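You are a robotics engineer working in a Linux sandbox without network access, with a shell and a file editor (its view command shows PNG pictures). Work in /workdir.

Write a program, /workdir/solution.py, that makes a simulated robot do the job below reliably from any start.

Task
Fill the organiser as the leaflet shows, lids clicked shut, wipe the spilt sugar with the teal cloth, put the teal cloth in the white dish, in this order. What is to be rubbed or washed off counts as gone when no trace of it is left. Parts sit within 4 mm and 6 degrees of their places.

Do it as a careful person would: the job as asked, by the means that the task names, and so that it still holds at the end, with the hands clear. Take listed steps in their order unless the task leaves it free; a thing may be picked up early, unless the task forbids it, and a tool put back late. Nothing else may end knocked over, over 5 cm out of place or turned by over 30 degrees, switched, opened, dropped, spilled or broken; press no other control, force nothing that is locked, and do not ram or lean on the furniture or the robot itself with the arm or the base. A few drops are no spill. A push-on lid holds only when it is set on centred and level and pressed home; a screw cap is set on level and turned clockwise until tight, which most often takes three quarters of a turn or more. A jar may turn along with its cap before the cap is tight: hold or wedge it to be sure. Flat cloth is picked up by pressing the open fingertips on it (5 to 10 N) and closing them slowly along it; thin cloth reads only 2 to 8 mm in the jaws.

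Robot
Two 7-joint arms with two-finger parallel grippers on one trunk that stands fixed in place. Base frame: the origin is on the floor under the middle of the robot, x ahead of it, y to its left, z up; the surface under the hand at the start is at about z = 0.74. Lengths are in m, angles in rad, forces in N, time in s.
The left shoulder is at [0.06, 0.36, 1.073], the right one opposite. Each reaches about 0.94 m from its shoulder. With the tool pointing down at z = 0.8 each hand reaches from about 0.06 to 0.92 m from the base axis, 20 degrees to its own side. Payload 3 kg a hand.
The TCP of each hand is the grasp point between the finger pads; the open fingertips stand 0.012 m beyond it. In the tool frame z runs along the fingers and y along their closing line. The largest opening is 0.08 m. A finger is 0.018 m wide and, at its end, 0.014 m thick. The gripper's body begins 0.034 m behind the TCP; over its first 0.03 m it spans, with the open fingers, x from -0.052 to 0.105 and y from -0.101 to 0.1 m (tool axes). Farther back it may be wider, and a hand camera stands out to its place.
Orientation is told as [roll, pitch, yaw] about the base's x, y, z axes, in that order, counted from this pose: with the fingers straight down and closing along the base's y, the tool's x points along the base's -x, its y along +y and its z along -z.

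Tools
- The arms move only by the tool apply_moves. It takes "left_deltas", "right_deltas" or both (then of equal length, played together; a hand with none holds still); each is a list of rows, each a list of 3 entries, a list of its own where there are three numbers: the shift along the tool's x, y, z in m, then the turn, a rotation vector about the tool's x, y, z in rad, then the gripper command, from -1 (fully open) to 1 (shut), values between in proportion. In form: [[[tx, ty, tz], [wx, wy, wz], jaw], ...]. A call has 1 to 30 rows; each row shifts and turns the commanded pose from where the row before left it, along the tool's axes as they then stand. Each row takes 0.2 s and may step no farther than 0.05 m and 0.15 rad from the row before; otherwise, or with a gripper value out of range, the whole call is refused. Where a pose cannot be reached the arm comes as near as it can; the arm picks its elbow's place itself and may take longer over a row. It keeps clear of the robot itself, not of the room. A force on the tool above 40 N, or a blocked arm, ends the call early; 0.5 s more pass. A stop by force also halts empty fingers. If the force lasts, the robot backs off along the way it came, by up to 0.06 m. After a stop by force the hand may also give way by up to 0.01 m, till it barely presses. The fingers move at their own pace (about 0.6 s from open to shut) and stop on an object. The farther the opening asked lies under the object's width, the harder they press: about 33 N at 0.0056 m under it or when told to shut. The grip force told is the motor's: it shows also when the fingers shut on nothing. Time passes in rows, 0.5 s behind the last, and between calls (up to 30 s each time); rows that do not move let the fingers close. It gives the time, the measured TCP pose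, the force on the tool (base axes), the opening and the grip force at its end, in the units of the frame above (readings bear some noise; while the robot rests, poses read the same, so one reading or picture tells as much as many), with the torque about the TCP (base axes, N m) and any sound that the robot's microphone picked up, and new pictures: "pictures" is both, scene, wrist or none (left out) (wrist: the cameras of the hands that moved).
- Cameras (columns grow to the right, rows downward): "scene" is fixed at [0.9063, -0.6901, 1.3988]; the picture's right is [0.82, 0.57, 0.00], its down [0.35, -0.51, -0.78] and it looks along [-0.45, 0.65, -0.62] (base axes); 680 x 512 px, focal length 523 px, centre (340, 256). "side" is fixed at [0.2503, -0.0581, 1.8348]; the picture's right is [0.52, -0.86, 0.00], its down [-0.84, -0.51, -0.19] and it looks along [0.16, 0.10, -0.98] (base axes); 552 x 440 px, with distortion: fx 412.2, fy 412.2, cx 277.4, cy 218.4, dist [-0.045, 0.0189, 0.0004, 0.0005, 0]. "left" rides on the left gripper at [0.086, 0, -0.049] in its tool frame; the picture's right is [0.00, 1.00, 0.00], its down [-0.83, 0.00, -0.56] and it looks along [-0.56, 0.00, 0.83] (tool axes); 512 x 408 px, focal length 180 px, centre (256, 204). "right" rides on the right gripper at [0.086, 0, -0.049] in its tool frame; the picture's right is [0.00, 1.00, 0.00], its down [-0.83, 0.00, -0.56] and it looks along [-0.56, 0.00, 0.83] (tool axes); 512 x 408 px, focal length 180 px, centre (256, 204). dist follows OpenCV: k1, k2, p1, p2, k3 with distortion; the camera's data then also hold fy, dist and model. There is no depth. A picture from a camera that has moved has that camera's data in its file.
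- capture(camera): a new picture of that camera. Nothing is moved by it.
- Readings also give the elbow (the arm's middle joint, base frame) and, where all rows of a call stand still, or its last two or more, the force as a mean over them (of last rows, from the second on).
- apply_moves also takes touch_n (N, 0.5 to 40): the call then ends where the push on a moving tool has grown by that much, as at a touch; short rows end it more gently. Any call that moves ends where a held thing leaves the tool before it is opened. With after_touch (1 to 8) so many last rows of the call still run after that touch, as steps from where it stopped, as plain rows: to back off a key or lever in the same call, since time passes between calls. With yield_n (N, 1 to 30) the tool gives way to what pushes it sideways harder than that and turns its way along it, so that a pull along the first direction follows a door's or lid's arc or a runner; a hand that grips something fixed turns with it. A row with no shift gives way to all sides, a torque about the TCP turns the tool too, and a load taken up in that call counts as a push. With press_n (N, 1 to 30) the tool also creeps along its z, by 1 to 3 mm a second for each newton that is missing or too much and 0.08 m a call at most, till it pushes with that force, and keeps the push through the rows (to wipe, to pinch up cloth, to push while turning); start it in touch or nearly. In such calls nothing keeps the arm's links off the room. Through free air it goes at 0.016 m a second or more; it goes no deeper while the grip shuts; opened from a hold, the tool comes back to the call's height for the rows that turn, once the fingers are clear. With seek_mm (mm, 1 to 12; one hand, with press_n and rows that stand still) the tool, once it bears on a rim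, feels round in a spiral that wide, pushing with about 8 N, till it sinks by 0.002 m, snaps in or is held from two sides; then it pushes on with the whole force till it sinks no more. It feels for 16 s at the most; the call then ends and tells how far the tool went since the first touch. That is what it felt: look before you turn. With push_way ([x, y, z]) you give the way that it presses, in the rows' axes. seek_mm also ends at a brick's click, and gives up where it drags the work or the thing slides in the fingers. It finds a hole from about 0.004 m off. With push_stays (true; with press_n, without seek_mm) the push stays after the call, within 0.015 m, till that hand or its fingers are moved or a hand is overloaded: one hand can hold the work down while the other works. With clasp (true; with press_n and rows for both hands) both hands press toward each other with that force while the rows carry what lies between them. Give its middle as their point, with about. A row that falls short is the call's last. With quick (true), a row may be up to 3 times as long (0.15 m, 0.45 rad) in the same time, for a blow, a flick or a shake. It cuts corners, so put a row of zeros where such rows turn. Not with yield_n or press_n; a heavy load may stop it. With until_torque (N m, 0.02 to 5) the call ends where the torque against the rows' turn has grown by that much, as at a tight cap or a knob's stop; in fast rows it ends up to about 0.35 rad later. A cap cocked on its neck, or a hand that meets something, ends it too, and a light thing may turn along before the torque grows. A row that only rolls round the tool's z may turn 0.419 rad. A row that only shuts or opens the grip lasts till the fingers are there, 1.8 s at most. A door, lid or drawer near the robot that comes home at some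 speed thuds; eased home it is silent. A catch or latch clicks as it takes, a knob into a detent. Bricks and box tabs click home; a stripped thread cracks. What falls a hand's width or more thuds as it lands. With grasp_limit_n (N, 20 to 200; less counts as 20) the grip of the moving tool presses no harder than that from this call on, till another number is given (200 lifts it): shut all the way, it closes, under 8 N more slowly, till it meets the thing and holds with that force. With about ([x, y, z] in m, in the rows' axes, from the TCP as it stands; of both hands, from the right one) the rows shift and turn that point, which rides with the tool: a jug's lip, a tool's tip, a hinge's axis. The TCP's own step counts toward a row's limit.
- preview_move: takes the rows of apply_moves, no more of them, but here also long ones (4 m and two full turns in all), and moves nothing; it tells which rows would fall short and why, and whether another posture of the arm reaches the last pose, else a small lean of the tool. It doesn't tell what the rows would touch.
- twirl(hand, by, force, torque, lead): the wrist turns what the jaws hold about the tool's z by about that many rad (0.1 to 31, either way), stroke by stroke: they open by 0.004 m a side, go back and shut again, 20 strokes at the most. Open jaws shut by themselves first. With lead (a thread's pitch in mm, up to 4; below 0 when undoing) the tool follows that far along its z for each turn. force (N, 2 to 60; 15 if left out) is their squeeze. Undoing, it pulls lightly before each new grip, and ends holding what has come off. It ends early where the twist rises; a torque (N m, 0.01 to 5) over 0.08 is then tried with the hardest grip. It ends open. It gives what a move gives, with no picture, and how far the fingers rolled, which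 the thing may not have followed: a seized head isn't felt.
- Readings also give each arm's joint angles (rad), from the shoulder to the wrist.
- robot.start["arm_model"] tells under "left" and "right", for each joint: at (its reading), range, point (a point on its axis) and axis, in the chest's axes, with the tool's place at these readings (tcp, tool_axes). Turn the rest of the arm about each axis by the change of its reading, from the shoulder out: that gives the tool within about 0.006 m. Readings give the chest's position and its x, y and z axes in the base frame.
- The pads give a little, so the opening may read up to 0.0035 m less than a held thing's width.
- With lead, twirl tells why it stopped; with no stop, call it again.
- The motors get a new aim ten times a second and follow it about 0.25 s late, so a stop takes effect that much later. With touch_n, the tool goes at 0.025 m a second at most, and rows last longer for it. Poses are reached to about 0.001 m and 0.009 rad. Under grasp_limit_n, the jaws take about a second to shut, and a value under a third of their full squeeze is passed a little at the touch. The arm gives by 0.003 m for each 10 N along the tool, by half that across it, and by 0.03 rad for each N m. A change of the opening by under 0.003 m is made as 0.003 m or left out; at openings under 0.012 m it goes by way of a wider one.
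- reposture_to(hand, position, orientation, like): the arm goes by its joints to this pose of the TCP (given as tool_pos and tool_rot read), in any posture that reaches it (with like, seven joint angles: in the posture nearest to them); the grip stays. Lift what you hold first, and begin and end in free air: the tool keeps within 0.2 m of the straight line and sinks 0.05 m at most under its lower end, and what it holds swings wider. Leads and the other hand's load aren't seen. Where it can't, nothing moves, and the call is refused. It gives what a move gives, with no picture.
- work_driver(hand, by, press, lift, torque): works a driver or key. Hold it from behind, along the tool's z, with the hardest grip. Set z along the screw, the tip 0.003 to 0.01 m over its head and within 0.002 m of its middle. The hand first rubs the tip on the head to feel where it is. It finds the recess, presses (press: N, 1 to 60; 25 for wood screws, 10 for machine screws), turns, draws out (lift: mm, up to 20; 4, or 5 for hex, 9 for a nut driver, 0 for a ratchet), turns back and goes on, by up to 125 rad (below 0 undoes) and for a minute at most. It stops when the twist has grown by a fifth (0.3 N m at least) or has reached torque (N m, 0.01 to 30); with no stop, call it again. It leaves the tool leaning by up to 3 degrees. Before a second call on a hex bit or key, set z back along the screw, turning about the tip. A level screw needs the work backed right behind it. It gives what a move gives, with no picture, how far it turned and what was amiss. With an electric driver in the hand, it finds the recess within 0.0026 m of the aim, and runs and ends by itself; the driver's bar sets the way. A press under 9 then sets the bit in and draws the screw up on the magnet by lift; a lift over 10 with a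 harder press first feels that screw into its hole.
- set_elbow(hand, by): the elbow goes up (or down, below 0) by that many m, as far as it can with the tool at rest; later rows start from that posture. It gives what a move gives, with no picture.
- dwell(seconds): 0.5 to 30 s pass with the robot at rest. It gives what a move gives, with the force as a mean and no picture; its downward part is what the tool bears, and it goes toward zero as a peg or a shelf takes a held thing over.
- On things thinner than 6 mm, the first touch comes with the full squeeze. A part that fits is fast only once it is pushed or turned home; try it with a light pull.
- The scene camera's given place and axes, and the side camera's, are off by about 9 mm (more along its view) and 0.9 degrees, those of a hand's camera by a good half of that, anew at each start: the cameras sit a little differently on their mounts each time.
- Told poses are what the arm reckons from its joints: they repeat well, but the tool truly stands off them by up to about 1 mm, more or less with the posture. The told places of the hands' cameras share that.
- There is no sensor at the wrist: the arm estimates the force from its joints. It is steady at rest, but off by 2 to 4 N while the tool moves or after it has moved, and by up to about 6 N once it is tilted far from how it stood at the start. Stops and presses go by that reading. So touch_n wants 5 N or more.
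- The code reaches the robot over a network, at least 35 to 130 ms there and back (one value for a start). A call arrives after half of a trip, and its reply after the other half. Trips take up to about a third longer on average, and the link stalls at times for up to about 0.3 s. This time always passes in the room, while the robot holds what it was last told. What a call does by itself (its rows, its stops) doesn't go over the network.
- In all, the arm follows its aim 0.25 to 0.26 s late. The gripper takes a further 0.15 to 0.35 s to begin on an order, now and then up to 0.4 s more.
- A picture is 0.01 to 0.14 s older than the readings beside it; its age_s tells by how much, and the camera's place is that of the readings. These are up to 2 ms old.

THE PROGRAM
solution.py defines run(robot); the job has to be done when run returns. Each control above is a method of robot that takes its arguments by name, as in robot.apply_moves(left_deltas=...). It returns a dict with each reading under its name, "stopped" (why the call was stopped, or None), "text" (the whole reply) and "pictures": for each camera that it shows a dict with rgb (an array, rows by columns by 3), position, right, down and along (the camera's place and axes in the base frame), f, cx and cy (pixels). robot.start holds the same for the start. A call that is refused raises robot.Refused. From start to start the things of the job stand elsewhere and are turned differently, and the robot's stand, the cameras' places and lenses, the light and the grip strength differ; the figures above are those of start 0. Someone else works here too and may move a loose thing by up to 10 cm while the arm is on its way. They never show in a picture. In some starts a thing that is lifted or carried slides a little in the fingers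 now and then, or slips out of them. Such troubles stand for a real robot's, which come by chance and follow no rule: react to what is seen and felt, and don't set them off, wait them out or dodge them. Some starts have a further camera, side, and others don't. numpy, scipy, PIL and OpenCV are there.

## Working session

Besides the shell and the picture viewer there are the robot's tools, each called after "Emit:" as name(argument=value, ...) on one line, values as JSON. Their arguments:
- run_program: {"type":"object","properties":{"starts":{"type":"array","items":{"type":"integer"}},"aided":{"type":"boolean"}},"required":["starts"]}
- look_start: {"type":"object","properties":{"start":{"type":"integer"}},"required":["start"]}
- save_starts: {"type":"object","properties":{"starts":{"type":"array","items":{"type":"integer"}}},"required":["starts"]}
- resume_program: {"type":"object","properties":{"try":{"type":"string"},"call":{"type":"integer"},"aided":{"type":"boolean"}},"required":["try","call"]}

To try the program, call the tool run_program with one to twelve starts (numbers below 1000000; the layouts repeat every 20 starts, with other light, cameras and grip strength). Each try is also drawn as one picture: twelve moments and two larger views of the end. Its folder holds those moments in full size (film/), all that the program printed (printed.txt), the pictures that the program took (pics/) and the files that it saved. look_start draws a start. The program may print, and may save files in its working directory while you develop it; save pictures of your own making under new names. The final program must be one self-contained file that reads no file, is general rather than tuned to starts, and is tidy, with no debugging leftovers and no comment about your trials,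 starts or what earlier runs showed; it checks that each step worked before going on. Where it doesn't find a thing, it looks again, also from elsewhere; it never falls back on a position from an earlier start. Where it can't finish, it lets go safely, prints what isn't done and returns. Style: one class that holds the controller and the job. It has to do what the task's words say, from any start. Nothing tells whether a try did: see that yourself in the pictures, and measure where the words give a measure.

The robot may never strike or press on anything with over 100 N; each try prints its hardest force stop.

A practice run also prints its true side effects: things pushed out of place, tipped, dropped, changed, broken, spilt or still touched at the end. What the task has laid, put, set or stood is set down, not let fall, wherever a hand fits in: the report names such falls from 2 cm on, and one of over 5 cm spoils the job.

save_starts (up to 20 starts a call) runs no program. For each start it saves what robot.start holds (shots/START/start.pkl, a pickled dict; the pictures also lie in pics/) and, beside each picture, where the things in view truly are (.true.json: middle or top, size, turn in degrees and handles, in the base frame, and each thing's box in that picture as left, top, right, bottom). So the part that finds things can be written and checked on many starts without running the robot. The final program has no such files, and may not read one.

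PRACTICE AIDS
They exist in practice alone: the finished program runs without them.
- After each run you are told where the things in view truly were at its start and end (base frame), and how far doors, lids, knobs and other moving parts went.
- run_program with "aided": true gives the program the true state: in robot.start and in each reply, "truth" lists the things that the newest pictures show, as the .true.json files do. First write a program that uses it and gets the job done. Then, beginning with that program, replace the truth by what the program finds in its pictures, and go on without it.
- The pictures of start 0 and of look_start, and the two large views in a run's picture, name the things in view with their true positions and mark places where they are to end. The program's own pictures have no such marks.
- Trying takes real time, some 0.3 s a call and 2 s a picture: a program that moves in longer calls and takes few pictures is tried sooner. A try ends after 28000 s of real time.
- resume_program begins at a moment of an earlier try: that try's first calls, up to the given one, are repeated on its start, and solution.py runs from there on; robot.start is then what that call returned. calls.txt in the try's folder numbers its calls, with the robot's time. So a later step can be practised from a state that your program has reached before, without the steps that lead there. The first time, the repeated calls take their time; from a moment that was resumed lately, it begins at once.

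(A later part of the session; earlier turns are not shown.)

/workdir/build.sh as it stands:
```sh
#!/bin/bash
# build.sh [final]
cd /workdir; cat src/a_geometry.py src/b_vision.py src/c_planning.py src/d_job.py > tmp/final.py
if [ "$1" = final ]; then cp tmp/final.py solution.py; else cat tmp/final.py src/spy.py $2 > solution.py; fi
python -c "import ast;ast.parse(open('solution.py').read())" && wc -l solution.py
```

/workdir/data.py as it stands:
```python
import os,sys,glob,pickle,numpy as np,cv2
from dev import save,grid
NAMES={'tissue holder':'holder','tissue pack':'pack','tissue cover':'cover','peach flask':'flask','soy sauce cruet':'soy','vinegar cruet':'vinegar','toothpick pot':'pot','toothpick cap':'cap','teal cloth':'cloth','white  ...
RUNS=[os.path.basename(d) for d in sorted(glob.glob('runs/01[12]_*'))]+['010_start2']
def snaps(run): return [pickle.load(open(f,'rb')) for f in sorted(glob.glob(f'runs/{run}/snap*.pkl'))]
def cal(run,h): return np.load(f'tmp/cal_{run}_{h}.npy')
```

```bash
cd /workdir && cat src/c_planning.py src/spy.py an.py rp.py
```

```text
# ------------------------------------------------------------------------- planning

CELL = 0.002
GAP_COSTS = {0.004: 4.0, 0.006: 2.0, 0.010: 0.8, 0.016: 0.25, 0.024: 0.0}
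ABOVE_PARTS = TABLE + 0.125


def cells_of(points):
    """Row and column of the terrain's cells under some points."""
    cells = ((points[..., :2] + (0, 1)) / CELL).astype(int)
    return np.clip(cells[..., 0], 0, 699), np.clip(cells[..., 1], 0, 999)


def terrain_of(scene, *without):
    """Maps of the scene's heights, with the things widened by each of the gaps in turn."""
    heights = np.full((700, 1000), TABLE, np.float32)
    for name in scene.keys() - without:
        points = transform(scene[name], SHAPES[name].points)
        np.maximum.at(heights, cells_of(points), points[:, 2])
    discs = [cv2.getStructuringElement(cv2.MORPH_ELLIPSE, (2 * round(gap / CELL) + 1,) * 2)
             for gap in GAP_COSTS]
    return np.dstack([cv2.dilate(heights, disc) for disc in discs])


def headroom(terrain, hand, pose, body):
    """How far a body that rides on the tool stays over the terrain, for each of the gaps."""
    points = np.vstack([transform(pose, body), forearm_points(hand, pose)])
    return (points[:, 2:] - terrain[cells_of(points)]).min(axis=0)


def pose_cost(terrain, hand, pose, body):
    """Cost of coming straight down to a pose: infinite if it is out of reach or blocked."""
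    cost = max(strain(hand, raised(pose, height)) for height in (0, 0.1))
    if cost == np.inf:
        return cost
    clear = headroom(terrain, hand, pose, body) > 0.0025
    lean = np.arccos(np.clip(-pose[2, 2], -1, 1))
    return cost + 0.75 * lean + min(itertools.compress(GAP_COSTS.values(), clear), default=np.inf)


def route(terrain, table, hand, start, end, body, floor):
    """The poses of a low way from start to end that clears the terrain and a floor."""
    line = [start, *waypoints(hand, start, end, 0.025)]
    sideways = unit(np.cross((0, 0, 1), end[:3, 3] - start[:3, 3]))
    terrain, ways = np.maximum(terrain[..., -1:], floor), []
    for bend in (0, -0.06, 0.06, -0.12, 0.12):
        way = [shifted(pose, sideways * bend * np.sin(angle))
               for pose, angle in zip(line, np.linspace(0, np.pi, len(line)))]
        heights = maximum_filter1d([
            pose[2, 3] + max(0, 0.018 - headroom(terrain, hand, pose, body)[0]) for pose in way], 3)
        heights = np.minimum(np.maximum.accumulate(heights),
                             np.maximum.accumulate(heights[::-1])[::-1])
        way = [raised(pose, height - pose[2, 3]) for pose, height in zip(way, heights)]
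        overhang = 0 if table is None else max(0, *(0.06 - inset(table, pose[:3, 3]) for pose in way))
        ways.append((heights.mean() + 0.15 * abs(bend) + 2 * overhang
                     + 0.03 * max(min(10, strain(hand, pose)) for pose in way), way))
    way = min(ways, key=lambda entry: entry[0])[1]
    return [way[0], *way, way[-1], end]


def viewpoints(terrain, hand, point, angles):
    """Poses from which the hand's camera looks at a point; angles: turn, lean and distance."""
    outward = (point - SHOULDERS[hand]) * (1, 1, 0)
    easiest = unit(outward) * 0.5 - outward
    terrain, poses = np.maximum(terrain, ABOVE_PARTS), []
    for turn, lean, distance in angles:
        tool = tool_pose((0, 0, 0), np.arctan2(outward[1], outward[0]) + turn, lean)
        camera = tool @ CAMERA_MOUNT
        tool = shifted(tool, point - distance * camera[:3, 2] - camera[:3, 3])
        choices = (shifted(tool, share * easiest + (0, 0, rise))
                   for share in (0, 0.25, 0.5, 0.75, 1) for rise in (0, 0.04, 0.08))
        poses += itertools.islice((
            pose for pose in choices if strain(hand, pose) < 1
            and headroom(terrain, hand, pose, hand_points(FULL_OPENING))[-1] > 0.02), 1)
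    return poses


def spins(name, step=np.pi / 18):
    """The turns about its upright axis that leave a thing looking the same."""
    return [pose_of(yaw=yaw) for yaw in np.arange(0, 2 * np.pi - 0.01, SHAPES[name].turn or step)]


@functools.cache
def holds(name):
    """The tool's poses in a part's frame at which the hand can hold it."""
    surface, found = cKDTree(SHAPES[name].points), []
    for way in PARTS[name].grips if name in PARTS else CLOTH_GRIPS:
        for lean in way.leans:
            pose = tool_pose((way.x, way.y, way.depth + tip_depth(lean)), way.yaw, lean)
            if surface.query(transform(pose, HAND_POINTS))[0].min() > 0.004:
                margin = 0.024 if way.width > 0.01 else 0.016
                found.append(SimpleNamespace(
                    pose=pose, width=way.width, cost=way.cost,
                    wide=min(FULL_OPENING, way.width + margin), narrow=way.width + 0.012))
    return found


def grasps(terrain, name, pose, wide):
    """For each hand and hold, the best few tool poses on a part at this pose, with their costs."""
    found = {}
    for index, hold in enumerate(holds(name)):
        body = hand_points(hold.wide if wide else hold.narrow)
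        for spin in spins(name):
            tool = pose @ spin @ hold.pose
            if abs(tool[2, 1]) > 0.12 + 0.2 * (SHAPES[name].turn > 0) or tool[2, 2] > -0.57:
                continue
            for hand in HANDS:
                if (cost := pose_cost(terrain, hand, tool, body)) < np.inf:
                    found.setdefault((hand, index), []).append((cost, tool))
    return {key: sorted(tools, key=lambda entry: entry[0])[:5] for key, tools in found.items()}


def transfers(name, picks, places, extra_cost=0.0, seat=False):
    """Plans that take a part from one of the picks to one of the places in the same hold."""
    plans = []
    for hand, index in sorted(picks.keys() & places.keys()):
        hold = holds(name)[index]
        for (pick_cost, pick), (place_cost, place) in itertools.product(picks[hand, index],
                                                                        places[hand, index]):
            turn = abs(wrist_turn(hand, pick)[0] - wrist_turn(hand, place)[0])
            plans.append(SimpleNamespace(
                name=name, hand=hand, hold=hold, pick=pick, place=place, seat=seat,
                key=(name, hand, index),
                cost=pick_cost + place_cost + hold.cost + 0.1 * turn + extra_cost))
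    return plans


def free_spots(terrain, table, start, end, radius, count):
    """Some bare places on the table, as near as may be to the way from start to end."""
    grid = np.mgrid[0.2:1:0.02, -0.7:0.7:0.02, TABLE:1].reshape(3, -1).T
    disc = np.vstack([circle(radius * share, 0, count=16) for share in (0, 0.33, 0.67, 1)])
    bare = terrain[cells_of(grid[:, None] + disc)][..., -1].max(axis=1) < TABLE + 0.001
    grid, spots = grid[bare & (inset(table, grid) > radius + 0.04)], []
    detours = 1.2 * np.linalg.norm(grid - start, axis=1) + np.linalg.norm(grid - end, axis=1)
    for spot in grid[detours.argsort()]:
        if len(spots) < count and all(np.linalg.norm(spot - other) > 0.07 for other in spots):
            spots.append(spot)
    return spots


def seat_of(scene, name):
    return scene["tray"] @ PARTS[name].seat


def seat_terrain(scene, name):
    """The terrain round a part's seat, without the parts that are stacked there."""
    seat = PARTS[name].seat[:2, 3]
    stack = itertools.takewhile(name.__ne__, PARTS)
    return terrain_of(scene, name, *(other for other in stack if (PARTS[other].seat[:2, 3] == seat).all()))


def seat_plans(scene, name):
    """Plans that take a part straight to its seat."""
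    picks = grasps(terrain_of(scene, name), name, scene[name], wide=True)
    places = grasps(seat_terrain(scene, name), name, seat_of(scene, name), wide=False)
    return transfers(name, picks, places, seat=True)


def relay_plans(scene, table, name):
    """Plans that set a part down where it can be taken anew: by the other hand, or righted."""
    terrain, seat = terrain_of(scene, name), seat_of(scene, name)
    picks = grasps(terrain, name, scene[name], wide=True)
    seats = grasps(seat_terrain(scene, name), name, seat, wide=False)
    middle = transform(scene[name], SHAPES[name].centre)
    overturned = scene[name][2, 2] < -0.7
    goals = rests(name, np.pi / 6, ((0, np.pi / 2), (0, -np.pi / 2)) if overturned else ((0, 0),))
    plans = []
    for spot in free_spots(terrain, table, middle, seat[:3, 3], SHAPES[name].radius, 10):
        for goal in goals:
            places = grasps(terrain, name, shifted(goal, spot), wide=True)
            onward = min((plan.cost for plan in transfers(name, places, seats)), default=20)
            if onward < 20 or scene[name][2, 2] < 0.9:
                plans += transfers(name, picks, places, onward + 3 * np.linalg.norm(spot - middle))
    return plans


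def press_plans(scene, name):
    """Plans that set the fingertips on the middle of a seated lid."""
    terrain, body, plans = seat_terrain(scene, name), hand_points(PARTS[name].press), []
    for hand, lean, spin in itertools.product(HANDS, FROM_ABOVE[2:-2], spins(name)):
        pose = tool_pose((0, 0, 0), 0, lean)
        tip = transform(pose, np.array([-0.009 * np.sign(lean.round(3)), 0, FINGERTIP]))
        pose = scene[name] @ spin @ shifted(pose, (0, 0, SHAPES[name].height) - tip)
        if (cost := pose_cost(terrain, hand, raised(pose, -0.002), body)) < np.inf:
            plans.append(SimpleNamespace(hand=hand, pick=pose, place=pose, cost=cost + abs(lean),
                                         key=(name, hand, "press")))
    return plans


def cloth_plans(scene, goals, held=False):
    """Plans that take the cloth to one of the goals, from where it lies or from the hand."""
    terrain, plans = terrain_of(scene, "cloth", "dish"), []
    picks = None if held else grasps(terrain, "cloth", scene["cloth"], wide=True)
    for goal in goals:
        places = grasps(terrain, "cloth", goal, wide=False)
        plans += transfers("cloth", places if held else picks, places)
    return plans


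def lanes(sugar, frame):
    """The turning points of a zigzag of the cloth over some points, across a frame's x axis."""
    local = transform(inverse(frame), sugar)
    (near, right, _), (far, left, _) = local.min(axis=0), local.max(axis=0)
    half = max(0.005, (far - near) / 2 - 0.025)
    ends = [left + 0.035, right - 0.035]
    corners = []
    for across in (near + far) / 2 + np.linspace(-half, half, 2 * int(np.ceil(half / 0.02))):
        corners += [(across, end, 0) for end in ends]
        ends.reverse()
    return transform(frame, np.array(corners))


# ======================= development only =======================
import pickle, sys, time, traceback, zlib
LOG=open(globals().get('LOGNAME','log.txt'),'w'); DEPTH=[0]; TRUTH={}; JOB=[None]
def log(*a): LOG.write(' '*DEPTH[0]+' '.join(map(str,a))+'\n'); LOG.flush()
NAMES={'tissue holder':'holder','tissue pack':'pack','tissue cover':'cover','peach flask':'flask','soy sauce cruet':'soy','vinegar cruet':'vinegar','toothpick pot':'pot','toothpick cap':'cap','teal cloth':'cloth','white dish':'dish','leaflet':'leaflet','spilt sugar':'sugar'}
def f3(x,k=1000): return '['+' '.join('%.1f'%(v*k) for v in np.ravel(x))+']'
def terr(name,P):
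    t=TRUTH.get(name.replace('squeezed ',''))
    if name=='tray' and 'sugar' in TRUTH: return 'err'+f3(P[:2,3]-TRUTH['sugar']['centre'][:2]-(0.175,0.025))+f3(heading(P),57.3)
    if not t or P is None: return ''
    s='err'+f3(transform(P,SHAPES[name].centre)-t['centre'])
    if SHAPES[name].turn and 'yaw' in t: s+=f3(wrapped(heading(P)-np.radians(t['yaw']+90*(name=='leaflet')),SHAPES[name].turn),57.3)
    tilt=np.degrees(np.arccos(np.clip(P[2,2],-1,1)))
    if name!='leaflet' and (tilt>1 or (t.get('tilt') or 0)>1): s+=' tilt %.0f/%s'%(tilt,t.get('tilt'))
    return s
class Spy:
    def __init__(s,robot):
        s.r=robot; s.Refused=robot.Refused; s.n=0; s.pics=0; s.rec=open('rec.pkl','wb') if not globals().get('REPLAY') else None; s.start=robot.start; s.note('start',{},robot.start)
    def note(s,name,k,r):
        if s.rec:
            d={a:b for a,b in r.items() if a!='arm_model'}
            d['pictures']={c:{**p,'rgb':cv2.imencode('.png',p['rgb'])[1]} for c,p in (r.get('pictures') or {}).items() if name!='start'}
            pickle.dump((name,k,d),s.rec); s.rec.flush()
        held=JOB[0] and JOB[0].held and JOB[0].held.name
        for t in r.get('truth') or []:
            if 'centre' not in t or t['name'] not in NAMES: continue
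            n=NAMES[t['name']]; old=TRUTH.get(n); TRUTH[n]=t
            if old and n!=held and np.linalg.norm(np.subtract(old['centre'],t['centre']))>0.004: log('MOVED',n,old['centre'],t['centre'],t.get('tilt'))
    def __getattr__(s,name):
        def call(**k):
            s.n+=1; r=getattr(s.r,name)(**k); s.note(name,k,r); h=JOB[0].hand
            opt={a:(b if not isinstance(b,list) else len(b)) for a,b in k.items()}
            if name=='capture': log('#%d pic %d'%(s.n,s.pics),h); s.pics+=1
            elif name=='preview_move':
                if 'fall short' in r['text']: log('#%d preview'%s.n,r['text'][:170].replace('\n',' '))
            else:
                ex=[x[:200] for x in r['text'].split('\n') if not x.startswith(('left_','right_','clock','chest','left joints','right joints','stops so far')) and 'changed by as much' not in x]
                log('#%d'%s.n,name if name!='apply_moves' else '',*['%s=%s'%(a.replace('_deltas',''),b) for a,b in opt.items()],'t',r['clock'],f3(r[h+'_tool_pos']),f3(r[h+'_tool_rot'],57.3),'F',f3(r[h+'_wrist_force'],1),'w',r[h+'_grip_width'],'q3 %.2f'%r[h+'_joint angles'][2],'STOP' if r['stopped'] else '',ex or '')
            return r
        return call
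def show(x):
    if isinstance(x,SimpleNamespace) and hasattr(x,'pick'):
        g=lambda T:'%.0f/%.0f'%(np.degrees(wrist_turn(x.hand,T)[0]),np.degrees(Rotation.from_matrix((T@FINGERS_DOWN)[:3,:3]).as_euler('xyz')[1]))
        return 'plan(%s %s c%.1f %s>%s %s)'%(x.key,'seat' if getattr(x,'seat',0) else 'RELAY' if x.key[0] in PARTS and x.key[2]!='press' else '',x.cost,g(x.pick),g(x.place),f3(x.place[:3,3]))
    if isinstance(x,(str,bool,np.bool_,float,int)) or x is None: return str(x)
    if isinstance(x,list): return str(x) if all(isinstance(v,str) for v in x) else 'list%d'%len(x)
    return '.'
def trace(name):
    f=getattr(Job,name)
    def g(self,*a,**k):
        JOB[0]=self; quiet=name in('recognise','missing_from','measure_hold','reaches','choose','seated')
        if not quiet: log('>',name,*map(show,a))
        DEPTH[0]+=1; t=time.process_time(); before=self.held and self.held.pose
        try: r=f(self,*a,**k)
        finally: DEPTH[0]-=1
        ex=''
        if name=='recognise' and a[0] in self.scene: ex=terr(a[0],self.scene[a[0]])
        if name=='calibrate' and r: C=self.corrections[a[0]]; ex=f3(C[:3,3])+f3(Rotation.from_matrix(C[:3,:3]).as_rotvec(),57.3)+terr('tray',self.scene['tray'])
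        if name=='measure_hold': ex=terr(self.held.name,a[0].tool@self.held.pose)+(' HOLD CHANGED'+f3(transform(self.held.pose,SHAPES[self.held.name].centre)-transform(before,SHAPES[self.held.name].centre)) if before is not self.held.pose else '')
        if name=='fit_part' and a[0] in TRUTH: ex='RESULT '+terr(a[0],seat_of(self.scene,a[0]))
        if not(name=='missing_from' and not r): log('<',name,show(a[0]) if a and quiet else '','FAIL' if r is False or r is np.False_ else show(r),ex,'cpu %.1f'%(time.process_time()-t))
        return r
    setattr(Job,name,g)
for _n in ('survey calibrate recognise locate missing_from choose fit_part approach grasp measure_hold set_down release press_home inspect_organiser take_cloth wipe_up_sugar rub put_cloth_in_dish dish_is_under lay_cloth let_go').split(): trace(_n)
_refit=refit
def refit(views,name,scene,*a,**k):
    r=_refit(views,name,scene,*a,**k); who=sys._getframe(1).f_code.co_name
    if who in('approach','grasp','release','inspect_organiser','dish_is_under') or who=='missing_from' and r[0]<0.2 or globals().get('VERBOSE'):
        log('fit',who,name,'ev %.2f'%r[0],'moved',f3((r[1]-scene[name])[:3,3]),terr(name,r[1]))
    return r
def _finder(f):
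    def g(views,volume,name,*a):
        r=sorted(f(views,volume,name,*a),key=lambda e:-e[0]); c=lambda P:transform(P,SHAPES[name].centre)
        other=[e[0] for e in r if np.linalg.norm(c(e[1])-c(r[0][1]))>0.015]
        if r: log('found',name,'%.2f'%r[0][0],'next %.2f'%max(other,default=0),f3(c(r[0][1])))
        return r
    return g
find_standing=_finder(find_standing); find_fallen=_finder(find_fallen); Job.recognise.__closure__[0].cell_contents.__defaults__=(find_standing,CONVINCING)
_sugar=find_sugar
def find_sugar(*a):
    r=_sugar(*a); log('sugar',len(r),f3(r.min(0)[:2])+f3(r.max(0)[:2]) if len(r) else '',TRUTH.get('sugar',{}).get('centre')); return r
def run(robot):
    job=Job(Spy(robot)); JOB[0]=job
    try: job.run()
    except Exception: log(traceback.format_exc()); raise
    log('END',job.left_to_do,'cpu %.0f'%time.process_time())
import sys,glob,re
for pat in sys.argv[1:]:
  for d in sorted(glob.glob(f'runs/{pat}*')):
    print('==',d[5:],open(d+'/printed.txt').read().strip()[:150]); part=''; npre=0
    for l in open(d+'/log.txt'):
        s=l.strip()
        if s.startswith('> fit_part'): part=s.split()[-1]
        if s.startswith('> wipe'): part='cloth'
        keep=any(k in s for k in('FAIL','seek_mm','left the tool','out of reach','passed its limit','blocked','Traceback','Error','RELAY','missing_from  [','thud')) or (s.startswith('> locate') and 'cloth' not in s) or (s.startswith('MOVED') and 'cloth' not in s)
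        if s.startswith('found') and part: keep=True
        if s.startswith('< recognise') and part and 'cloth' not in s: keep=True
        if s.startswith('sugar') and not(s.startswith('sugar 0') or int(s.split()[1])>2500): keep=True
        if 'HOLD CHANGED' in s and max(abs(float(x)) for x in re.findall(r'CHANGED\[(.*?)\]',s)[0].split())>1.5: keep=True
        m=re.search(r'err\[(.*?)\]',s)
        if m and ('measure_hold' in s or 'RESULT' in s) and max(abs(float(x)) for x in m[1].split())>2: keep=True
        if 'preview' in s: npre+=1
        if keep: print('  ',part,'|',re.sub(r' cpu [\d.]+','',s)[:210])
    if npre: print('   previews refused',npre)
import os,sys,glob,pickle,time
exec(''.join(open(f'src/{f}.py').read() for f in('a_geometry','b_vision','c_planning','d_job')))
from dev import save,grid
from data import NAMES
np.set_printoptions(suppress=True,precision=2,linewidth=200)
def vec(P): return np.r_[P[:3,3]*1000,np.degrees(Rotation.from_matrix(P[:3,:3]).as_rotvec())]
def draw(v,scene,names=None,k=2,crop=None):
    im=cv2.resize(np.clip(v.image*(0.6+0.4*v.clear[...,None])*1.2,0,255).astype(np.uint8),None,fx=k,fy=k,interpolation=cv2.INTER_CUBIC)
    for n in (scene if names is None else names):
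        e,ch=visible_edges(v,n,scene)
        for p,c in zip(project(v,transform(scene[n],e[:,0])),ch): cv2.circle(im,tuple(np.round(((p+0.5)*k-0.5)*16).astype(int)),8,(0,255,0) if c>=0 else (255,0,255),-1,cv2.LINE_AA,4)
    if crop:
        p=project(v,transform(scene[crop[0]],SHAPES[crop[0]].centre)); im=cv2.getRectSubPix(im,(crop[1],crop[2]),tuple(float(x) for x in np.clip(p*k,0,(512*k,408*k))))
    return im
class Run:
    def __init__(s,name):
        s.dir=glob.glob(f'runs/{name}')[0]; s.calls=[]; s.pics=[]; truth={}; last=None
        with open(s.dir+'/rec.pkl','rb') as f:
            while True:
                try: c=pickle.load(f)
                except EOFError: break
                s.calls.append(c)
                truth={**truth,**{NAMES[t['name']]:t for t in c[2].get('truth') or [] if 'centre' in t and t['name'] in NAMES}}
                if 'left_tool_pos' in c[2]: last=c[2]
                if c[0]=='capture': s.pics.append(SimpleNamespace(hand=c[1]['camera'],pic=c[2]['pictures'][c[1]['camera']],truth=truth,reading=last,call=len(s.calls)-1))
        cache=s.dir+'/survey.pkl'
        if not os.path.exists(cache):
            j=Job(s.robot()); j.survey(); pickle.dump((j.corrections,j.scene,j.table,j.table_colours),open(cache,'wb'))
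        s.corr,s.scene0,s.table,s.colours=pickle.load(open(cache,'rb'))
    def picture(s,p): return {**p,'rgb':cv2.imdecode(p['rgb'],1)}
    def robot(s):
        it=iter(s.calls[1:]); run=s
        class R:
            Refused=KeyError; start=s.calls[0][2]
            def __getattr__(r,name):
                def call(**k):
                    while True:
                        n,_,d=next(it)
                        if n==name: return {**d,'pictures':{c:run.picture(p) for c,p in d['pictures'].items()}}
                return call
        return R()
    def rgb(s,i): return s.picture(s.pics[i].pic)['rgb']
    def view(s,i):
        p=s.pics[i]; pic=s.picture(p.pic); c=np.array(s.colours[p.hand]); t=table_colour(pic['rgb'])
        return make_view(p.hand,pic,np.median(c/c[:,1:2],0)*(t if t is not None else c[-1])[1],p.reading[p.hand+'_grip_width'],s.corr[p.hand])
    def scene(s,i):
        out=dict(s.scene0)
        for n,t in s.pics[i].truth.items():
            if n in PARTS or n=='dish':
                if (t.get('tilt') or 0)<3: out[n]=pose_of((*t['centre'][:2],t['centre'][2]-t['size'][2]/2),yaw=np.radians(t.get('yaw',0)))
                else: out.pop(n,None)
        return out
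```

```bash
cd /workdir && sed -n 1,300p src/d_job.py
```

```text
# -------------------------------------------------------------------------- the job

OVERVIEW = (((0.42, 0.30, 1.15), 0.55), ((0.60, 0.28, 1.15), 0.45), ((0.50, 0.18, 1.17), 0.0),
            ((0.47, 0.0, 1.15), 0.45))
OVERVIEW_TURNS = (0, 0.5, -0.5)
FIVE_SIDES = ((-1.5, 0.1, 0.30), (-0.7, 0.5, 0.26), (0, 0, 0.26), (0.7, 0.5, 0.30), (1.5, 0.1, 0.28))
THREE_SIDES = ((-0.9, 0.3, 0.28), (0, 0.3, 0.28), (0.9, 0.3, 0.28))
SEARCH_ORDER = ("leaflet", "dish", "cloth", "cover", "holder", "pack", "flask", "soy", "vinegar",
                "pot", "cap")
PRESSES = ((12, 0.001), (22, 0.001), (32, 0.001), (40, 0.001), (40, 0.003))
IN_HAND = (0.002, 0.0005, 0.003, 0.003, 0.03, 0.003)
ON_MOUNT = (0.001, 0.001, 0.001, 0.002, 0.002, 0.002)
ATTEMPTS = 10


class Job:
    """Drives the robot through the job. One hand works at a time; the other is parked."""

    def __init__(self, robot):
        self.robot = robot
        self.reading = robot.start
        self.hand = "left"
        self.openings = dict.fromkeys(HANDS, FULL_OPENING)
        self.corrections = dict.fromkeys(HANDS)
        self.table_colours = {hand: [] for hand in HANDS}
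        self.table = None
        self.scene = {}
        self.held = None
        self.heard_click = False
        self.penalties = Counter()
        self.left_to_do = [*(f"fit the {name}" for name in PARTS), "wipe up the sugar",
                           "put the cloth in the dish"]

    def run(self):
        try:
            self.survey()
            self.fill_organiser()
            self.wipe_up_sugar()
            self.put_cloth_in_dish()
        except (RuntimeError, self.robot.Refused) as problem:
            print(f"Stopped: {problem}. Not done: {', '.join(self.left_to_do)}.")
        try:
            self.let_go()
            self.park()
        except self.robot.Refused as problem:
            print(f"The hand could not be moved clear: {problem}")

    def tick_off(self, step):
        self.left_to_do = [other for other in self.left_to_do if other != step]

    # ---- moving

    def tool(self):
        roll, tilt, yaw = self.reading[f"{self.hand}_tool_rot"]
        return tool_pose(self.reading[f"{self.hand}_tool_pos"], yaw, tilt, roll)

    def width(self):
        return self.reading[f"{self.hand}_grip_width"]

    def jaw(self):
        return 1 - 2 * self.openings[self.hand] / FULL_OPENING

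    def play(self, rows, **options):
        """Play rows with the working hand; False if they were stopped."""
        for first in range(0, len(rows), 30):
            options[f"{self.hand}_deltas"] = rows[first:first + 30]
            self.reading = self.robot.apply_moves(**options)
            self.heard_click |= "snap" in self.reading["text"]
            if self.reading["stopped"]:
                return False
        return True

    def path(self, start, poses, pace, turn_pace=0.14):
        path = [start]
        for pose in poses:
            path += waypoints(self.hand, path[-1], pose, pace, turn_pace)
        return path

    def move(self, *poses, pace=0.04, **options):
        """Go through poses on straight lines; False if stopped."""
        path = self.path(self.tool(), poses, pace)
        return self.play(deltas(path + path[-1:], self.jaw()), **options)

    def lift(self, height):
        return self.move(raised(self.tool(), height), pace=0.02)

    def lower(self, start, pose, slow, pace=0.002):
        """Come straight down on a pose, slowly over the last part; True if something was met."""
        over = raised(pose, start[2, 3] - pose[2, 3])
        path = self.path(start, [over, over, raised(pose, min(slow, over[2, 3] - pose[2, 3]))], 0.008)
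        return not self.play(deltas(path + self.path(path[-1], [pose], pace), self.jaw()), touch_n=7)

    def set_opening(self, opening, **options):
        self.openings[self.hand] = opening
        self.play(deltas([np.eye(4)] * 2, self.jaw()), **options)

    def travel(self, end):
        """Go to a pose over the things on the table, low when loaded; False if it isn't reached."""
        if self.held:
            load = transform(self.held.pose, SHAPES[self.held.shape].points[::3])
            way = route(terrain_of(self.scene, self.held.name), self.table, self.hand, self.tool(),
                        end, np.vstack([hand_points(self.width()), load]), TABLE)
        else:
            way = route(terrain_of(self.scene), None, self.hand, self.tool(), end,
                        hand_points(FULL_OPENING), ABOVE_PARTS)
        return self.move(*way) and np.linalg.norm((self.tool() - end)[:3, 3]) < 0.015

    def park(self):
        """Move the working hand aside and, if its arm has wound up, unwind it."""
        side = HANDS[self.hand]
        place = (0.34, 0.58 * side, 1.10)
        self.travel(tool_pose(place))
        if self.wound_up():
            self.reading = self.robot.reposture_to(
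                hand=self.hand, position=list(place), orientation=[0, 0, 0],
                like=[-0.5 * side, -0.5, 0, 2.6, 0, 1.0, -0.5 * side])

    def wound_up(self):
        return abs(self.reading[f"{self.hand}_joint angles"][2]) > 0.6

    def both_hands(self):
        return sorted(HANDS, key=lambda hand: hand != self.hand)

    def use(self, hand):
        if not self.held and (hand != self.hand or self.wound_up()):
            self.park()
            self.hand = hand

    def reaches(self, *poses):
        """Whether the arm can come down on each of the poses in turn."""
        way = [step for pose in poses for step in (raised(pose, 0.12), pose, raised(pose, 0.12))]
        rows = deltas(self.path(self.tool(), way[:-1], 0.25, 0.9), self.jaw())
        return "fall short" not in self.robot.preview_move(**{f"{self.hand}_deltas": rows})["text"]

    def choose(self, plans):
        """The cheapest plan that the arm can follow, with its hand made ready; or else None."""
        for _ in range(20):
            if not plans:
                break
            best = min(plans, key=lambda plan: plan.cost + self.penalties[plan.key]
                       + 0.3 * (plan.hand != self.hand))
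            self.use(best.hand)
            if not self.reaches(best.pick):
                plans = [plan for plan in plans if plan.pick is not best.pick]
            elif not self.reaches(best.pick, best.place):
                plans = [plan for plan in plans if plan.place is not best.place]
            else:
                return best
            self.penalties[best.key] += 0.5
        return None

    # ---- looking

    def look(self):
        picture = self.robot.capture(camera=self.hand)["pictures"][self.hand]
        colours = self.table_colours[self.hand]
        if (colour := table_colour(picture["rgb"])) is not None:
            colours.append(colour)
        colours = np.array(colours or [TABLE_COLOUR])
        balance = np.median(colours / colours[:, 1:2], axis=0) * colours[-1, 1]
        view = make_view(self.hand, picture, balance, self.width(), self.corrections[self.hand])
        if self.held and self.held.name == "cloth":
            cloth = view.odds[..., [CHANNEL["teal"], CHANNEL["black"]]].sum(axis=-1) > 0.4
            view.clear[cv2.dilate(np.uint8(cloth), None, iterations=4) > 0] = 0
        return view

    def look_from(self, poses):
        views = []
        for pose in poses:
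            self.travel(pose)
            views.append(self.look())
        return views

    def look_round(self, point, angles=THREE_SIDES):
        return self.look_from(viewpoints(terrain_of(self.scene), self.hand, point, angles))

    def overview(self, turn):
        """Pictures of the whole table from high up, with both cameras."""
        views = []
        for hand in self.both_hands():
            self.use(hand)
            for camera, tilt in OVERVIEW:
                pose = tool_pose((0, 0, 0), turn * HANDS[hand], tilt)
                camera = np.multiply(camera, (1, HANDS[hand], 1))
                views += self.look_from([shifted(pose, camera - (pose @ CAMERA_MOUNT)[:3, 3])])
        return views

    def survey(self):
        """Calibrate both cameras and find the table and everything on it."""
        for self.hand in HANDS:
            self.park()
        views = []
        for turn in OVERVIEW_TURNS:
            views += self.overview(turn)
            volume = colour_volume(views, *WORKSPACE)
            self.table = table_outline(volume)
            if (all(self.recognise(name, views, volume, least=0) for name in ("leaflet", "tray"))
                    and all(self.calibrate(hand, views) for hand in self.both_hands())):
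                break
        else:
            raise RuntimeError("the organiser's tray was not found")
        volume = colour_volume(views, *WORKSPACE)
        self.table = table_outline(volume)
        for name in [name for name in SEARCH_ORDER if not self.recognise(name, views, volume)]:
            self.locate(name)

    def calibrate(self, hand, overview):
        """Find how a camera sits on its mount from the tray's edges; False if they don't fit."""
        self.use(hand)
        views = self.look_round(self.scene["tray"][:3, 3], FIVE_SIDES)
        views += [view for view in overview if view.hand == hand]
        scene, correction = self.scene, np.eye(4)
        for view in views:
            correct_view(view, None)
        for reaches in ((10, 8, 6, 4, 3), (4, 3, 2, 2)):
            scene, step = fit_scene(views, scene, {"tray": (0.02, 0.02, 0, 0, 0, 0.1)}, reaches,
                                    camera_slack=(0.01,) * 6)
            correction = correction @ step
            for view in views:
                correct_view(view, correction)
        if agreement(views, "tray", scene)[0] < 0.3:
            return False
        self.scene, self.corrections[hand] = scene, correction
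        return True

    def recognise(self, name, views, volume, finder=find_standing, least=CONVINCING):
        """Put a thing into the scene where the views show it best; False if they don't."""
        if name == "cloth":
            low, high = volume.grid[0, 0], volume.grid[-1, -1]
            found = [(1, find_cloth(views, (low + high) / 2, max(high - low)))]
        else:
            others = {other: pose for other, pose in self.scene.items() if other != name}
            found = finder(views, volume, name, others, self.table)
        score, pose = max(found, key=lambda entry: entry[0], default=(0, None))
        if score <= least or pose is None:
            return False
        self.scene[name] = pose
        return True

    def locate(self, name):
        """Look for a thing round its last place and, failing that, all over the table."""
        finder = find_fallen if name in PARTS else find_standing
        for turn in (*OVERVIEW_TURNS, None):
            if name in self.scene:
                point = self.scene[name][:3, 3]
                self.use(min(HANDS, key=lambda hand: np.linalg.norm(point - SHOULDERS[hand])
                             + 0.2 * (hand != self.hand)))
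                views, reach = self.look_round(point), SHAPES[name].radius + 0.16
                box = WORKSPACE * (0, 0, 1) + np.outer((-reach, reach), (1, 1, 0)) + point * (1, 1, 0)
                if views and self.recognise(name, views, colour_volume(views, *box), finder):
                    return
            if turn is not None:
                views = self.overview(turn)
                self.recognise(name, views, colour_volume(views, *WORKSPACE), finder, CONVINCING / 2)
        raise RuntimeError(f"the {name} was not found")

    def missing_from(self, view):
        """The loose things that should show plainly in a view and don't."""
        missing = []
        for name in self.scene.keys() - {"tray", "cloth"}:
            pose = self.scene[name]
            points = transform(pose, SHAPES[name].points[::20])
            others = {other: place for other, place in self.scene.items() if other != name}
            if (not self.seated(name) and not self.penalties[name]
                    and np.linalg.norm(pose[:3, 3] - view.pose[:3, 3]) < 0.4
                    and in_sight(view, points, others).mean() > 0.7
                    and refit([view], name, self.scene, resting_slack(name, pose, 0.002))[0] < 0.04):
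                missing.append(name)
        return sorted(missing)

    def look_at_tray(self):
        """A picture whose camera and tool are placed by the tray's edges in it."""
        view = self.look()
        step = fit_scene([view], self.scene, {"tray": FIXED}, (4, 3, 2, 2), ON_MOUNT)[1]
        view.tool = view.pose @ step @ inverse(view.pose) @ view.tool
        view.pose = view.pose @ step
        return view

    # ---- the organiser

    def seated(self, name):
        if name not in PARTS:
            return False
        error = inverse(seat_of(self.scene, name)) @ self.scene[name]
        turn = SHAPES[name].turn and wrapped(heading(error), SHAPES[name].turn)
        return (np.linalg.norm(transform(error, SHAPES[name].centre) - SHAPES[name].centre) < 0.004
                and error[2, 2] > 0.996 and abs(turn) < 0.08)

    def fill_organiser(self):
        for _ in range(3):
            for name in PARTS:
                if not self.seated(name):
                    self.fit_part(name)
                self.tick_off(f"fit the {name}")
            if self.inspect_organiser():
                return
        raise RuntimeError("the parts do not stay in their places")
```

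```bash
cd /workdir && sed -n 300,600p src/d_job.py
```

```text
    def fit_part(self, name):
        for _ in range(ATTEMPTS):
            plan = (self.choose(seat_plans(self.scene, name))
                    or self.choose(relay_plans(self.scene, self.table, name)))
            if plan is None:
                raise RuntimeError(f"the {name} can't be taken where it lies")
            if not self.transfer(plan):
                self.penalties[plan.key] += 0.5
                self.let_go()
                self.locate(name)
            if self.seated(name):
                if PARTS[name].press is not None and not self.heard_click:
                    self.press_home(name)
                return
        raise RuntimeError(f"the {name} would not go into its place")

    def transfer(self, plan):
        """Take a part and set it down as planned; False if a step of that failed."""
        name = plan.name
        goal = plan.place @ inverse(plan.pick) @ self.scene[name]
        if not (self.approach(plan) and self.grasp(plan)):
            return False
        self.heard_click = False
        if plan.seat and (base := PARTS[name].base) != "tray":
            goal = shifted(goal, (self.scene[base] - seat_of(self.scene, base))[:3, 3] * (1, 1, 0))
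        return self.set_down(goal, PARTS[name].sink * plan.seat) and self.release(goal)

    def approach(self, plan):
        """Bring the open fingers round a part by sight; False if it isn't where it was."""
        name, views = plan.name, []
        in_part = inverse(self.scene[name]) @ plan.pick
        top = transform(self.scene[name], SHAPES[name].points)[:, 2].max()
        self.openings[self.hand] = plan.hold.wide
        for go, height in ((self.travel, 0.12), (self.move, top + 0.026 - plan.pick[2, 3])):
            if not go(raised(self.scene[name] @ in_part, height)):
                return False
            views.append(self.look())
            slack = resting_slack(name, self.scene[name], 0.003)
            if refit(views[-1:], name, self.scene, slack, (7, 4, 3, 2))[0] < CONVINCING:
                return False
            self.scene[name] = refit(views, name, self.scene, slack, (7, 4, 3, 2, 2))[1]
            if missing := self.missing_from(views[-1]):
                for other in missing:
                    self.penalties[other] += 1
                    self.locate(other)
                return False
        return not self.lower(views[-1].tool, self.scene[name] @ in_part, 0)

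    def grasp(self, plan):
        """Shut the fingers on a part and measure how it lies in them; False if it doesn't."""
        name = plan.name
        self.set_opening(0, grasp_limit_n=PARTS[name].squeeze)
        if abs(self.width() - plan.hold.width + 0.001) > min(0.005, 0.7 * plan.hold.width):
            self.set_opening(plan.hold.wide)
            return False
        view, look = self.look(), "squeezed pack" if name == "pack" else name
        scene = {look if other == name else other: pose for other, pose in self.scene.items()}
        pose = refit([view], look, scene, resting_slack(name, scene[look], 0.002), (7, 4, 3, 2, 2))[1]
        self.held = SimpleNamespace(name=name, shape=look, pose=inverse(view.tool) @ pose,
                                    width=self.width(), hold=plan.hold)
        return True

    def still_holding(self):
        """Whether the load is still in the hand; if not, it is taken to lie under it."""
        if "left the tool" in self.reading["text"]:
            self.reading = self.robot.dwell(seconds=1.5)
        if self.held and self.width() < 0.4 * self.held.width:
            name, self.held = self.held.name, None
            self.scene[name] = pose_of((*self.tool()[:2, 3], TABLE))
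        return self.held is not None

    def measure_hold(self, view):
        """Follow a part that has slid or swung in the fingers."""
        held = self.held
        scene = {name: pose for name, pose in self.scene.items() if name != held.name}
        kept = evidence([view], held.shape, {**scene, held.shape: view.tool @ held.pose})
        fits = [refit([view], held.shape, {**scene, held.shape: raised(
            view.tool @ pose_of(pitch=swing) @ held.pose, -slide)}, IN_HAND, (8, 5, 3, 2, 2), view.tool)
            for slide in (0, 0.005, 0.011) for swing in (0, -0.1, 0.1)]
        score, pose = max(fits, key=lambda entry: entry[0])
        if score > 1.1 * kept + 0.02:
            held.pose = inverse(view.tool) @ pose

    def set_down(self, goal, sink):
        """Lower the held part till it stands at a goal, sunk that deep; False if it doesn't."""
        held = self.held
        for _ in range(3):
            there = self.travel(raised(goal @ inverse(held.pose), sink + 0.02))
            if not self.still_holding() or not there:
                return False
            view = self.look_at_tray() if sink else self.look()
            self.measure_hold(view)
            place = goal @ inverse(held.pose)
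            if np.linalg.norm((view.tool - place)[:2, 3]) > 0.006:
                continue
            self.lower(view.tool, raised(place, -0.005), sink + 0.009)
            if self.still_holding() and sink and self.tool()[2, 3] - place[2, 3] > 0.004:
                self.play(deltas([np.eye(4)] * 4, 1), press_n=10, seek_mm=4,
                          push_way=(-self.tool()[2, :3]).tolist())
            if not self.still_holding():
                return False
            if not sink or self.tool()[2, 3] - place[2, 3] < 0.004:
                return True
            self.lift(sink + 0.02)
        return False

    def release(self, goal):
        """Open, make sure that the part has stayed behind, and rise; False if it isn't there."""
        held, start = self.held, self.tool()
        name, stuck = held.name, True
        self.set_opening(held.hold.narrow)
        self.scene[name], self.held = goal, None
        for twist in (0.12, -0.12, 0.2, -0.2, None):
            self.move(raised(start, 0.008), pace=0.004)
            view = self.look_at_tray()
            slack = resting_slack(name, goal, 0.001)
            score, self.scene[name] = refit([view], name, {**self.scene, name: goal}, slack)
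            carried = refit([view], name, {**self.scene, name: raised(goal, 0.008)}, slack)[0]
            stuck = carried > score + 0.05
            if not stuck or twist is None:
                break
            self.move(start, pace=0.004)
            self.move(start @ pose_of(yaw=twist), start)
        self.lift(0.05)
        return not stuck and score > CONVINCING / 2

    def let_go(self):
        """Stand whatever is held on a bare part of the table, and open the hand."""
        if self.still_holding():
            held, tool = self.held, self.tool()
            pose = tool @ held.pose
            pose = raised(pose, TABLE - transform(pose, SHAPES[held.shape].points)[:, 2].min())
            middle = transform(pose, SHAPES[held.shape].centre) * (1, 1, 0)
            terrain, body = terrain_of(self.scene, held.name), hand_points(FULL_OPENING)
            places = [shifted(pose, spot * (1, 1, 0) - middle) @ inverse(held.pose) for spot in free_spots(
                terrain, self.table, tool[:3, 3], tool[:3, 3], SHAPES[held.shape].radius, 12)]
            place = min(places, key=lambda place: pose_cost(terrain, self.hand, raised(place, 0.004), body),
                        default=pose @ inverse(held.pose))
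            self.travel(raised(place, 0.03))
            if self.still_holding():
                self.lower(self.tool(), raised(place, -0.02), 0.04)
                self.scene[held.name], self.held = self.tool() @ held.pose, None
                self.set_opening(held.hold.wide)

    def press_home(self, name):
        """Press a lid with the fingertips, harder each time, till it clicks."""
        for _ in range(2):
            if (plan := self.choose(press_plans(self.scene, name))) is None:
                break
            self.penalties[plan.key] += 2
            self.openings[self.hand] = PARTS[name].press
            if not self.travel(raised(plan.pick, 0.02)):
                continue
            along = plan.pick[:3, 2]
            way = unit(-along[2] * along - (0, 0, 1))
            for force, pace in PRESSES:
                self.move(raised(plan.pick, 0.003), pace=0.008)
                self.move(plan.pick, shifted(plan.pick, 0.02 * way), pace=pace, touch_n=force)
                if self.heard_click:
                    break
            self.lift(0.05)
            if self.heard_click:
                return
        raise RuntimeError(f"the {name} would not click shut")

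    def inspect_organiser(self):
        """Whether pictures from three sides show all parts in their places."""
        views = self.look_round(self.scene["tray"][:3, 3])
        for name in list(PARTS)[2:]:
            if refit(views, name, self.scene, resting_slack(name, self.scene[name], 0.001))[0] < CONVINCING / 2:
                self.locate(name)
        return all(map(self.seated, PARTS))

    # ---- the cloth

    def take_cloth(self, goals):
        """Pinch up the cloth with a hand that can bring it to a goal; False if that failed."""
        self.locate("cloth")
        plan = (self.choose(cloth_plans(self.scene, goals))
                or self.choose(cloth_plans(self.scene, self.places_for_both_hands())))
        if plan is None:
            raise RuntimeError("the cloth can't be taken where it lies")
        self.penalties[plan.key] += 0.5
        self.openings[self.hand] = FULL_OPENING
        for height in (0.14, 0.07):
            if not (self.travel if height > 0.1 else self.move)(raised(plan.pick, height)):
                return False
            pose = find_cloth([self.look()], plan.pick[:3, 3], 0.3)
            if pose is None or np.linalg.norm((pose - self.scene["cloth"])[:2, 3]) > 0.025:
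                return False
        press = {"press_n": 8} if self.lower(self.tool(), plan.pick, 0.016) else {}
        self.openings[self.hand] = 0
        closing = [*np.linspace(-1, 1, 13)[1:].tolist(), 1, 1, 1]
        self.play([[[0, 0, 0], [0, 0, 0], jaw] for jaw in closing], grasp_limit_n=200, **press)
        self.lift(0.07)
        if self.width() < 0.003:
            return False
        self.held = SimpleNamespace(name="cloth", shape="gathered cloth", hold=plan.hold,
                                    pose=inverse(plan.hold.pose), width=0.005)
        return True

    def cloth_place(self, goals):
        """A tool pose at which the held cloth lies on one of the goals, or else None."""
        plans = [plan for plan in cloth_plans(self.scene, goals, held=True) if plan.hand == self.hand]
        for plan in plans:
            plan.cost += 2 * (plan.hold is not self.held.hold)
        plan = self.choose(plans)
        return plan and plan.place

    def wipe_up_sugar(self):
        middle = np.append(self.table.mean(axis=0), TABLE)
        searches = itertools.chain([self.look_round(middle)], map(self.overview, OVERVIEW_TURNS))
        spills = (largest_cluster(find_sugar(views, self.scene, self.table, middle, 1.0))
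                  for views in searches)
        if (sugar := next((spill for spill in spills if len(spill) > 100), None)) is None:
            raise RuntimeError("the sugar was not found")
        frame = pose_of(sugar.mean(axis=0), yaw=heading(self.scene["tray"]))
        for _ in range(ATTEMPTS):
            if not (self.held or self.take_cloth([frame])):
                continue
            if (place := self.cloth_place([frame])) is None:
                raise RuntimeError("the sugar is out of reach")
            if not self.rub([shifted(place, corner - frame[:3, 3]) for corner in lanes(sugar, frame)]):
                continue
            views = self.look_from([shifted(place @ pose_of((-0.06, side, 0)), (0, 0, 0.17))
                                    for side in (-0.05, 0.05)])
            others = {name: pose for name, pose in self.scene.items() if name != "cloth"}
            traces = find_sugar(views, others, self.table, frame[:3, 3], 0.26)
            self.still_holding()
            if len(traces) == 0:
                return self.tick_off("wipe up the sugar")
            sugar = traces
        raise RuntimeError("the sugar would not come off")

    def rub(self, poses):
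        """Press the held cloth on the table and lead it through poses; False if cut short."""
        done = self.travel(raised(poses[0], 0.05)) and self.lower(self.tool(), poses[0], 0.016)
        if done and self.still_holding():
            level = self.tool()[2, 3] - poses[0][2, 3]
            done = self.move(*(raised(pose, level) for pose in poses[1:]), pace=0.015, press_n=6)
        self.lift(0.08)
        return self.still_holding() and done

    def places_for_both_hands(self):
        between = np.array([0.45, 0, TABLE])
        return [pose_of(spot) for spot in free_spots(terrain_of(self.scene, "cloth"), self.table,
                                                     between, between, 0.08, 1)]

    def put_cloth_in_dish(self):
        for _ in range(ATTEMPTS):
            goals = [self.scene["dish"] @ pose_of(yaw=yaw) for yaw in np.arange(4) * np.pi / 4]
            if not (self.held or self.take_cloth(goals)):
                continue
            if (place := self.cloth_place(goals)) is None:
                if (place := self.cloth_place(self.places_for_both_hands())) is None:
                    break
                self.lay_cloth(place)
            elif self.dish_is_under(place) and self.lay_cloth(place):
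                return self.tick_off("put the cloth in the dish")
        raise RuntimeError("the cloth could not be laid in the dish")

    def dish_is_under(self, place):
        """Bring the cloth over a place and look whether the dish still stands there."""
        if not self.travel(raised(place, 0.12)) or not self.still_holding():
            return False
        before = self.scene["dish"]
        if refit([self.look()], "dish", self.scene, resting_slack("dish", before, 0.002))[0] < CONVINCING:
            self.locate("dish")
        return np.linalg.norm((self.scene["dish"] - before)[:2, 3]) < 0.01

    def lay_cloth(self, place):
        """Lay the held cloth down and let it go; False if it isn't seen there afterwards."""
        if not self.travel(raised(place, 0.05)) or not self.still_holding():
            return False
        self.lower(self.tool(), raised(place, 0.002), 0.02)
        self.set_opening(0.04)
        self.scene["cloth"], self.held = pose_of((*place[:2, 3], TABLE)), None
        self.lift(0.14)
        pose = find_cloth([self.look()], place[:3, 3], 0.3)
        return pose is not None and np.linalg.norm((pose - place)[:2, 3]) < 0.03


def run(robot):
    Job(robot).run()
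```

```bash
cd /workdir && ./build.sh final
```

```text
1585 solution.py
```

Emit:
run_program(starts=[3])

```text
start 3: the program ran to its end; ended at 556 s after 266 calls; force stops 0; side effects: none; picture: runs/022_start3/film.png
truly, at the start (base frame, m): tissue holder middle [0.577, 0.107, 0.755], turned 6.0 degrees; tissue pack middle [0.395, 0.049, 0.763], turned -65.0 degrees; peach flask middle [0.408, -0.137, 0.8], turned -153.0 degrees; soy sauce cruet middle [0.54, -0.263, 0.783], turned 137.0 degrees; vinegar cruet middle [0.435, -0.273, 0.783], turned -103.0 degrees; toothpick pot middle [0.303, -0.349, 0.77], turned 57.0 degrees; tissue cover middle [0.579, 0.211, 0.762], turned -165.0 degrees; toothpick cap middle [0.316, -0.253, 0.752], turned -118.0 degrees; teal cloth middle [0.328, 0.241, 0.745], its own corners [[0.274, 0.293, 0.741], [0.271, 0.287, 0.744], [0.271, 0.286, 0.746], [0.279, 0.291, 0.749]], 28% lying open; spilt sugar middle [0.345, -0.1, 0.74], turned 90.0 degrees; white dish top [0.48, -0.416, 0.743], turned 81.0 degrees; white dish middle [0.48, -0.416, 0.748], turned -99.0 degrees; leaflet middle [0.793, -0.01, 0.873], turned -90.0 degrees
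truly, at the end (base frame, m): tissue holder middle [0.555, -0.032, 0.761], turned 90.0 degrees; tissue pack middle [0.555, -0.033, 0.773], turned -90.0 degrees; peach flask middle [0.555, -0.153, 0.806], turned -153.0 degrees; soy sauce cruet middle [0.48, 0.002, 0.789], turned 145.0 degrees; vinegar cruet middle [0.48, -0.074, 0.789], turned -92.0 degrees; toothpick pot middle [0.481, -0.154, 0.777], turned 77.0 degrees; tissue cover middle [0.555, -0.032, 0.784], turned -90.0 degrees; toothpick cap middle [0.481, -0.154, 0.802], turned -138.0 degrees; teal cloth middle [0.479, -0.413, 0.754], its own corners [[0.408, -0.401, 0.745], [0.413, -0.413, 0.748], [0.413, -0.414, 0.75], [0.417, -0.406, 0.752]], 25% lying open; spilt sugar middle [0.345, -0.1, 0.74], turned 90.0 degrees; white dish top [0.48, -0.416, 0.743], turned 81.0 degrees; white dish middle [0.48, -0.416, 0.748], turned -99.0 degrees
```

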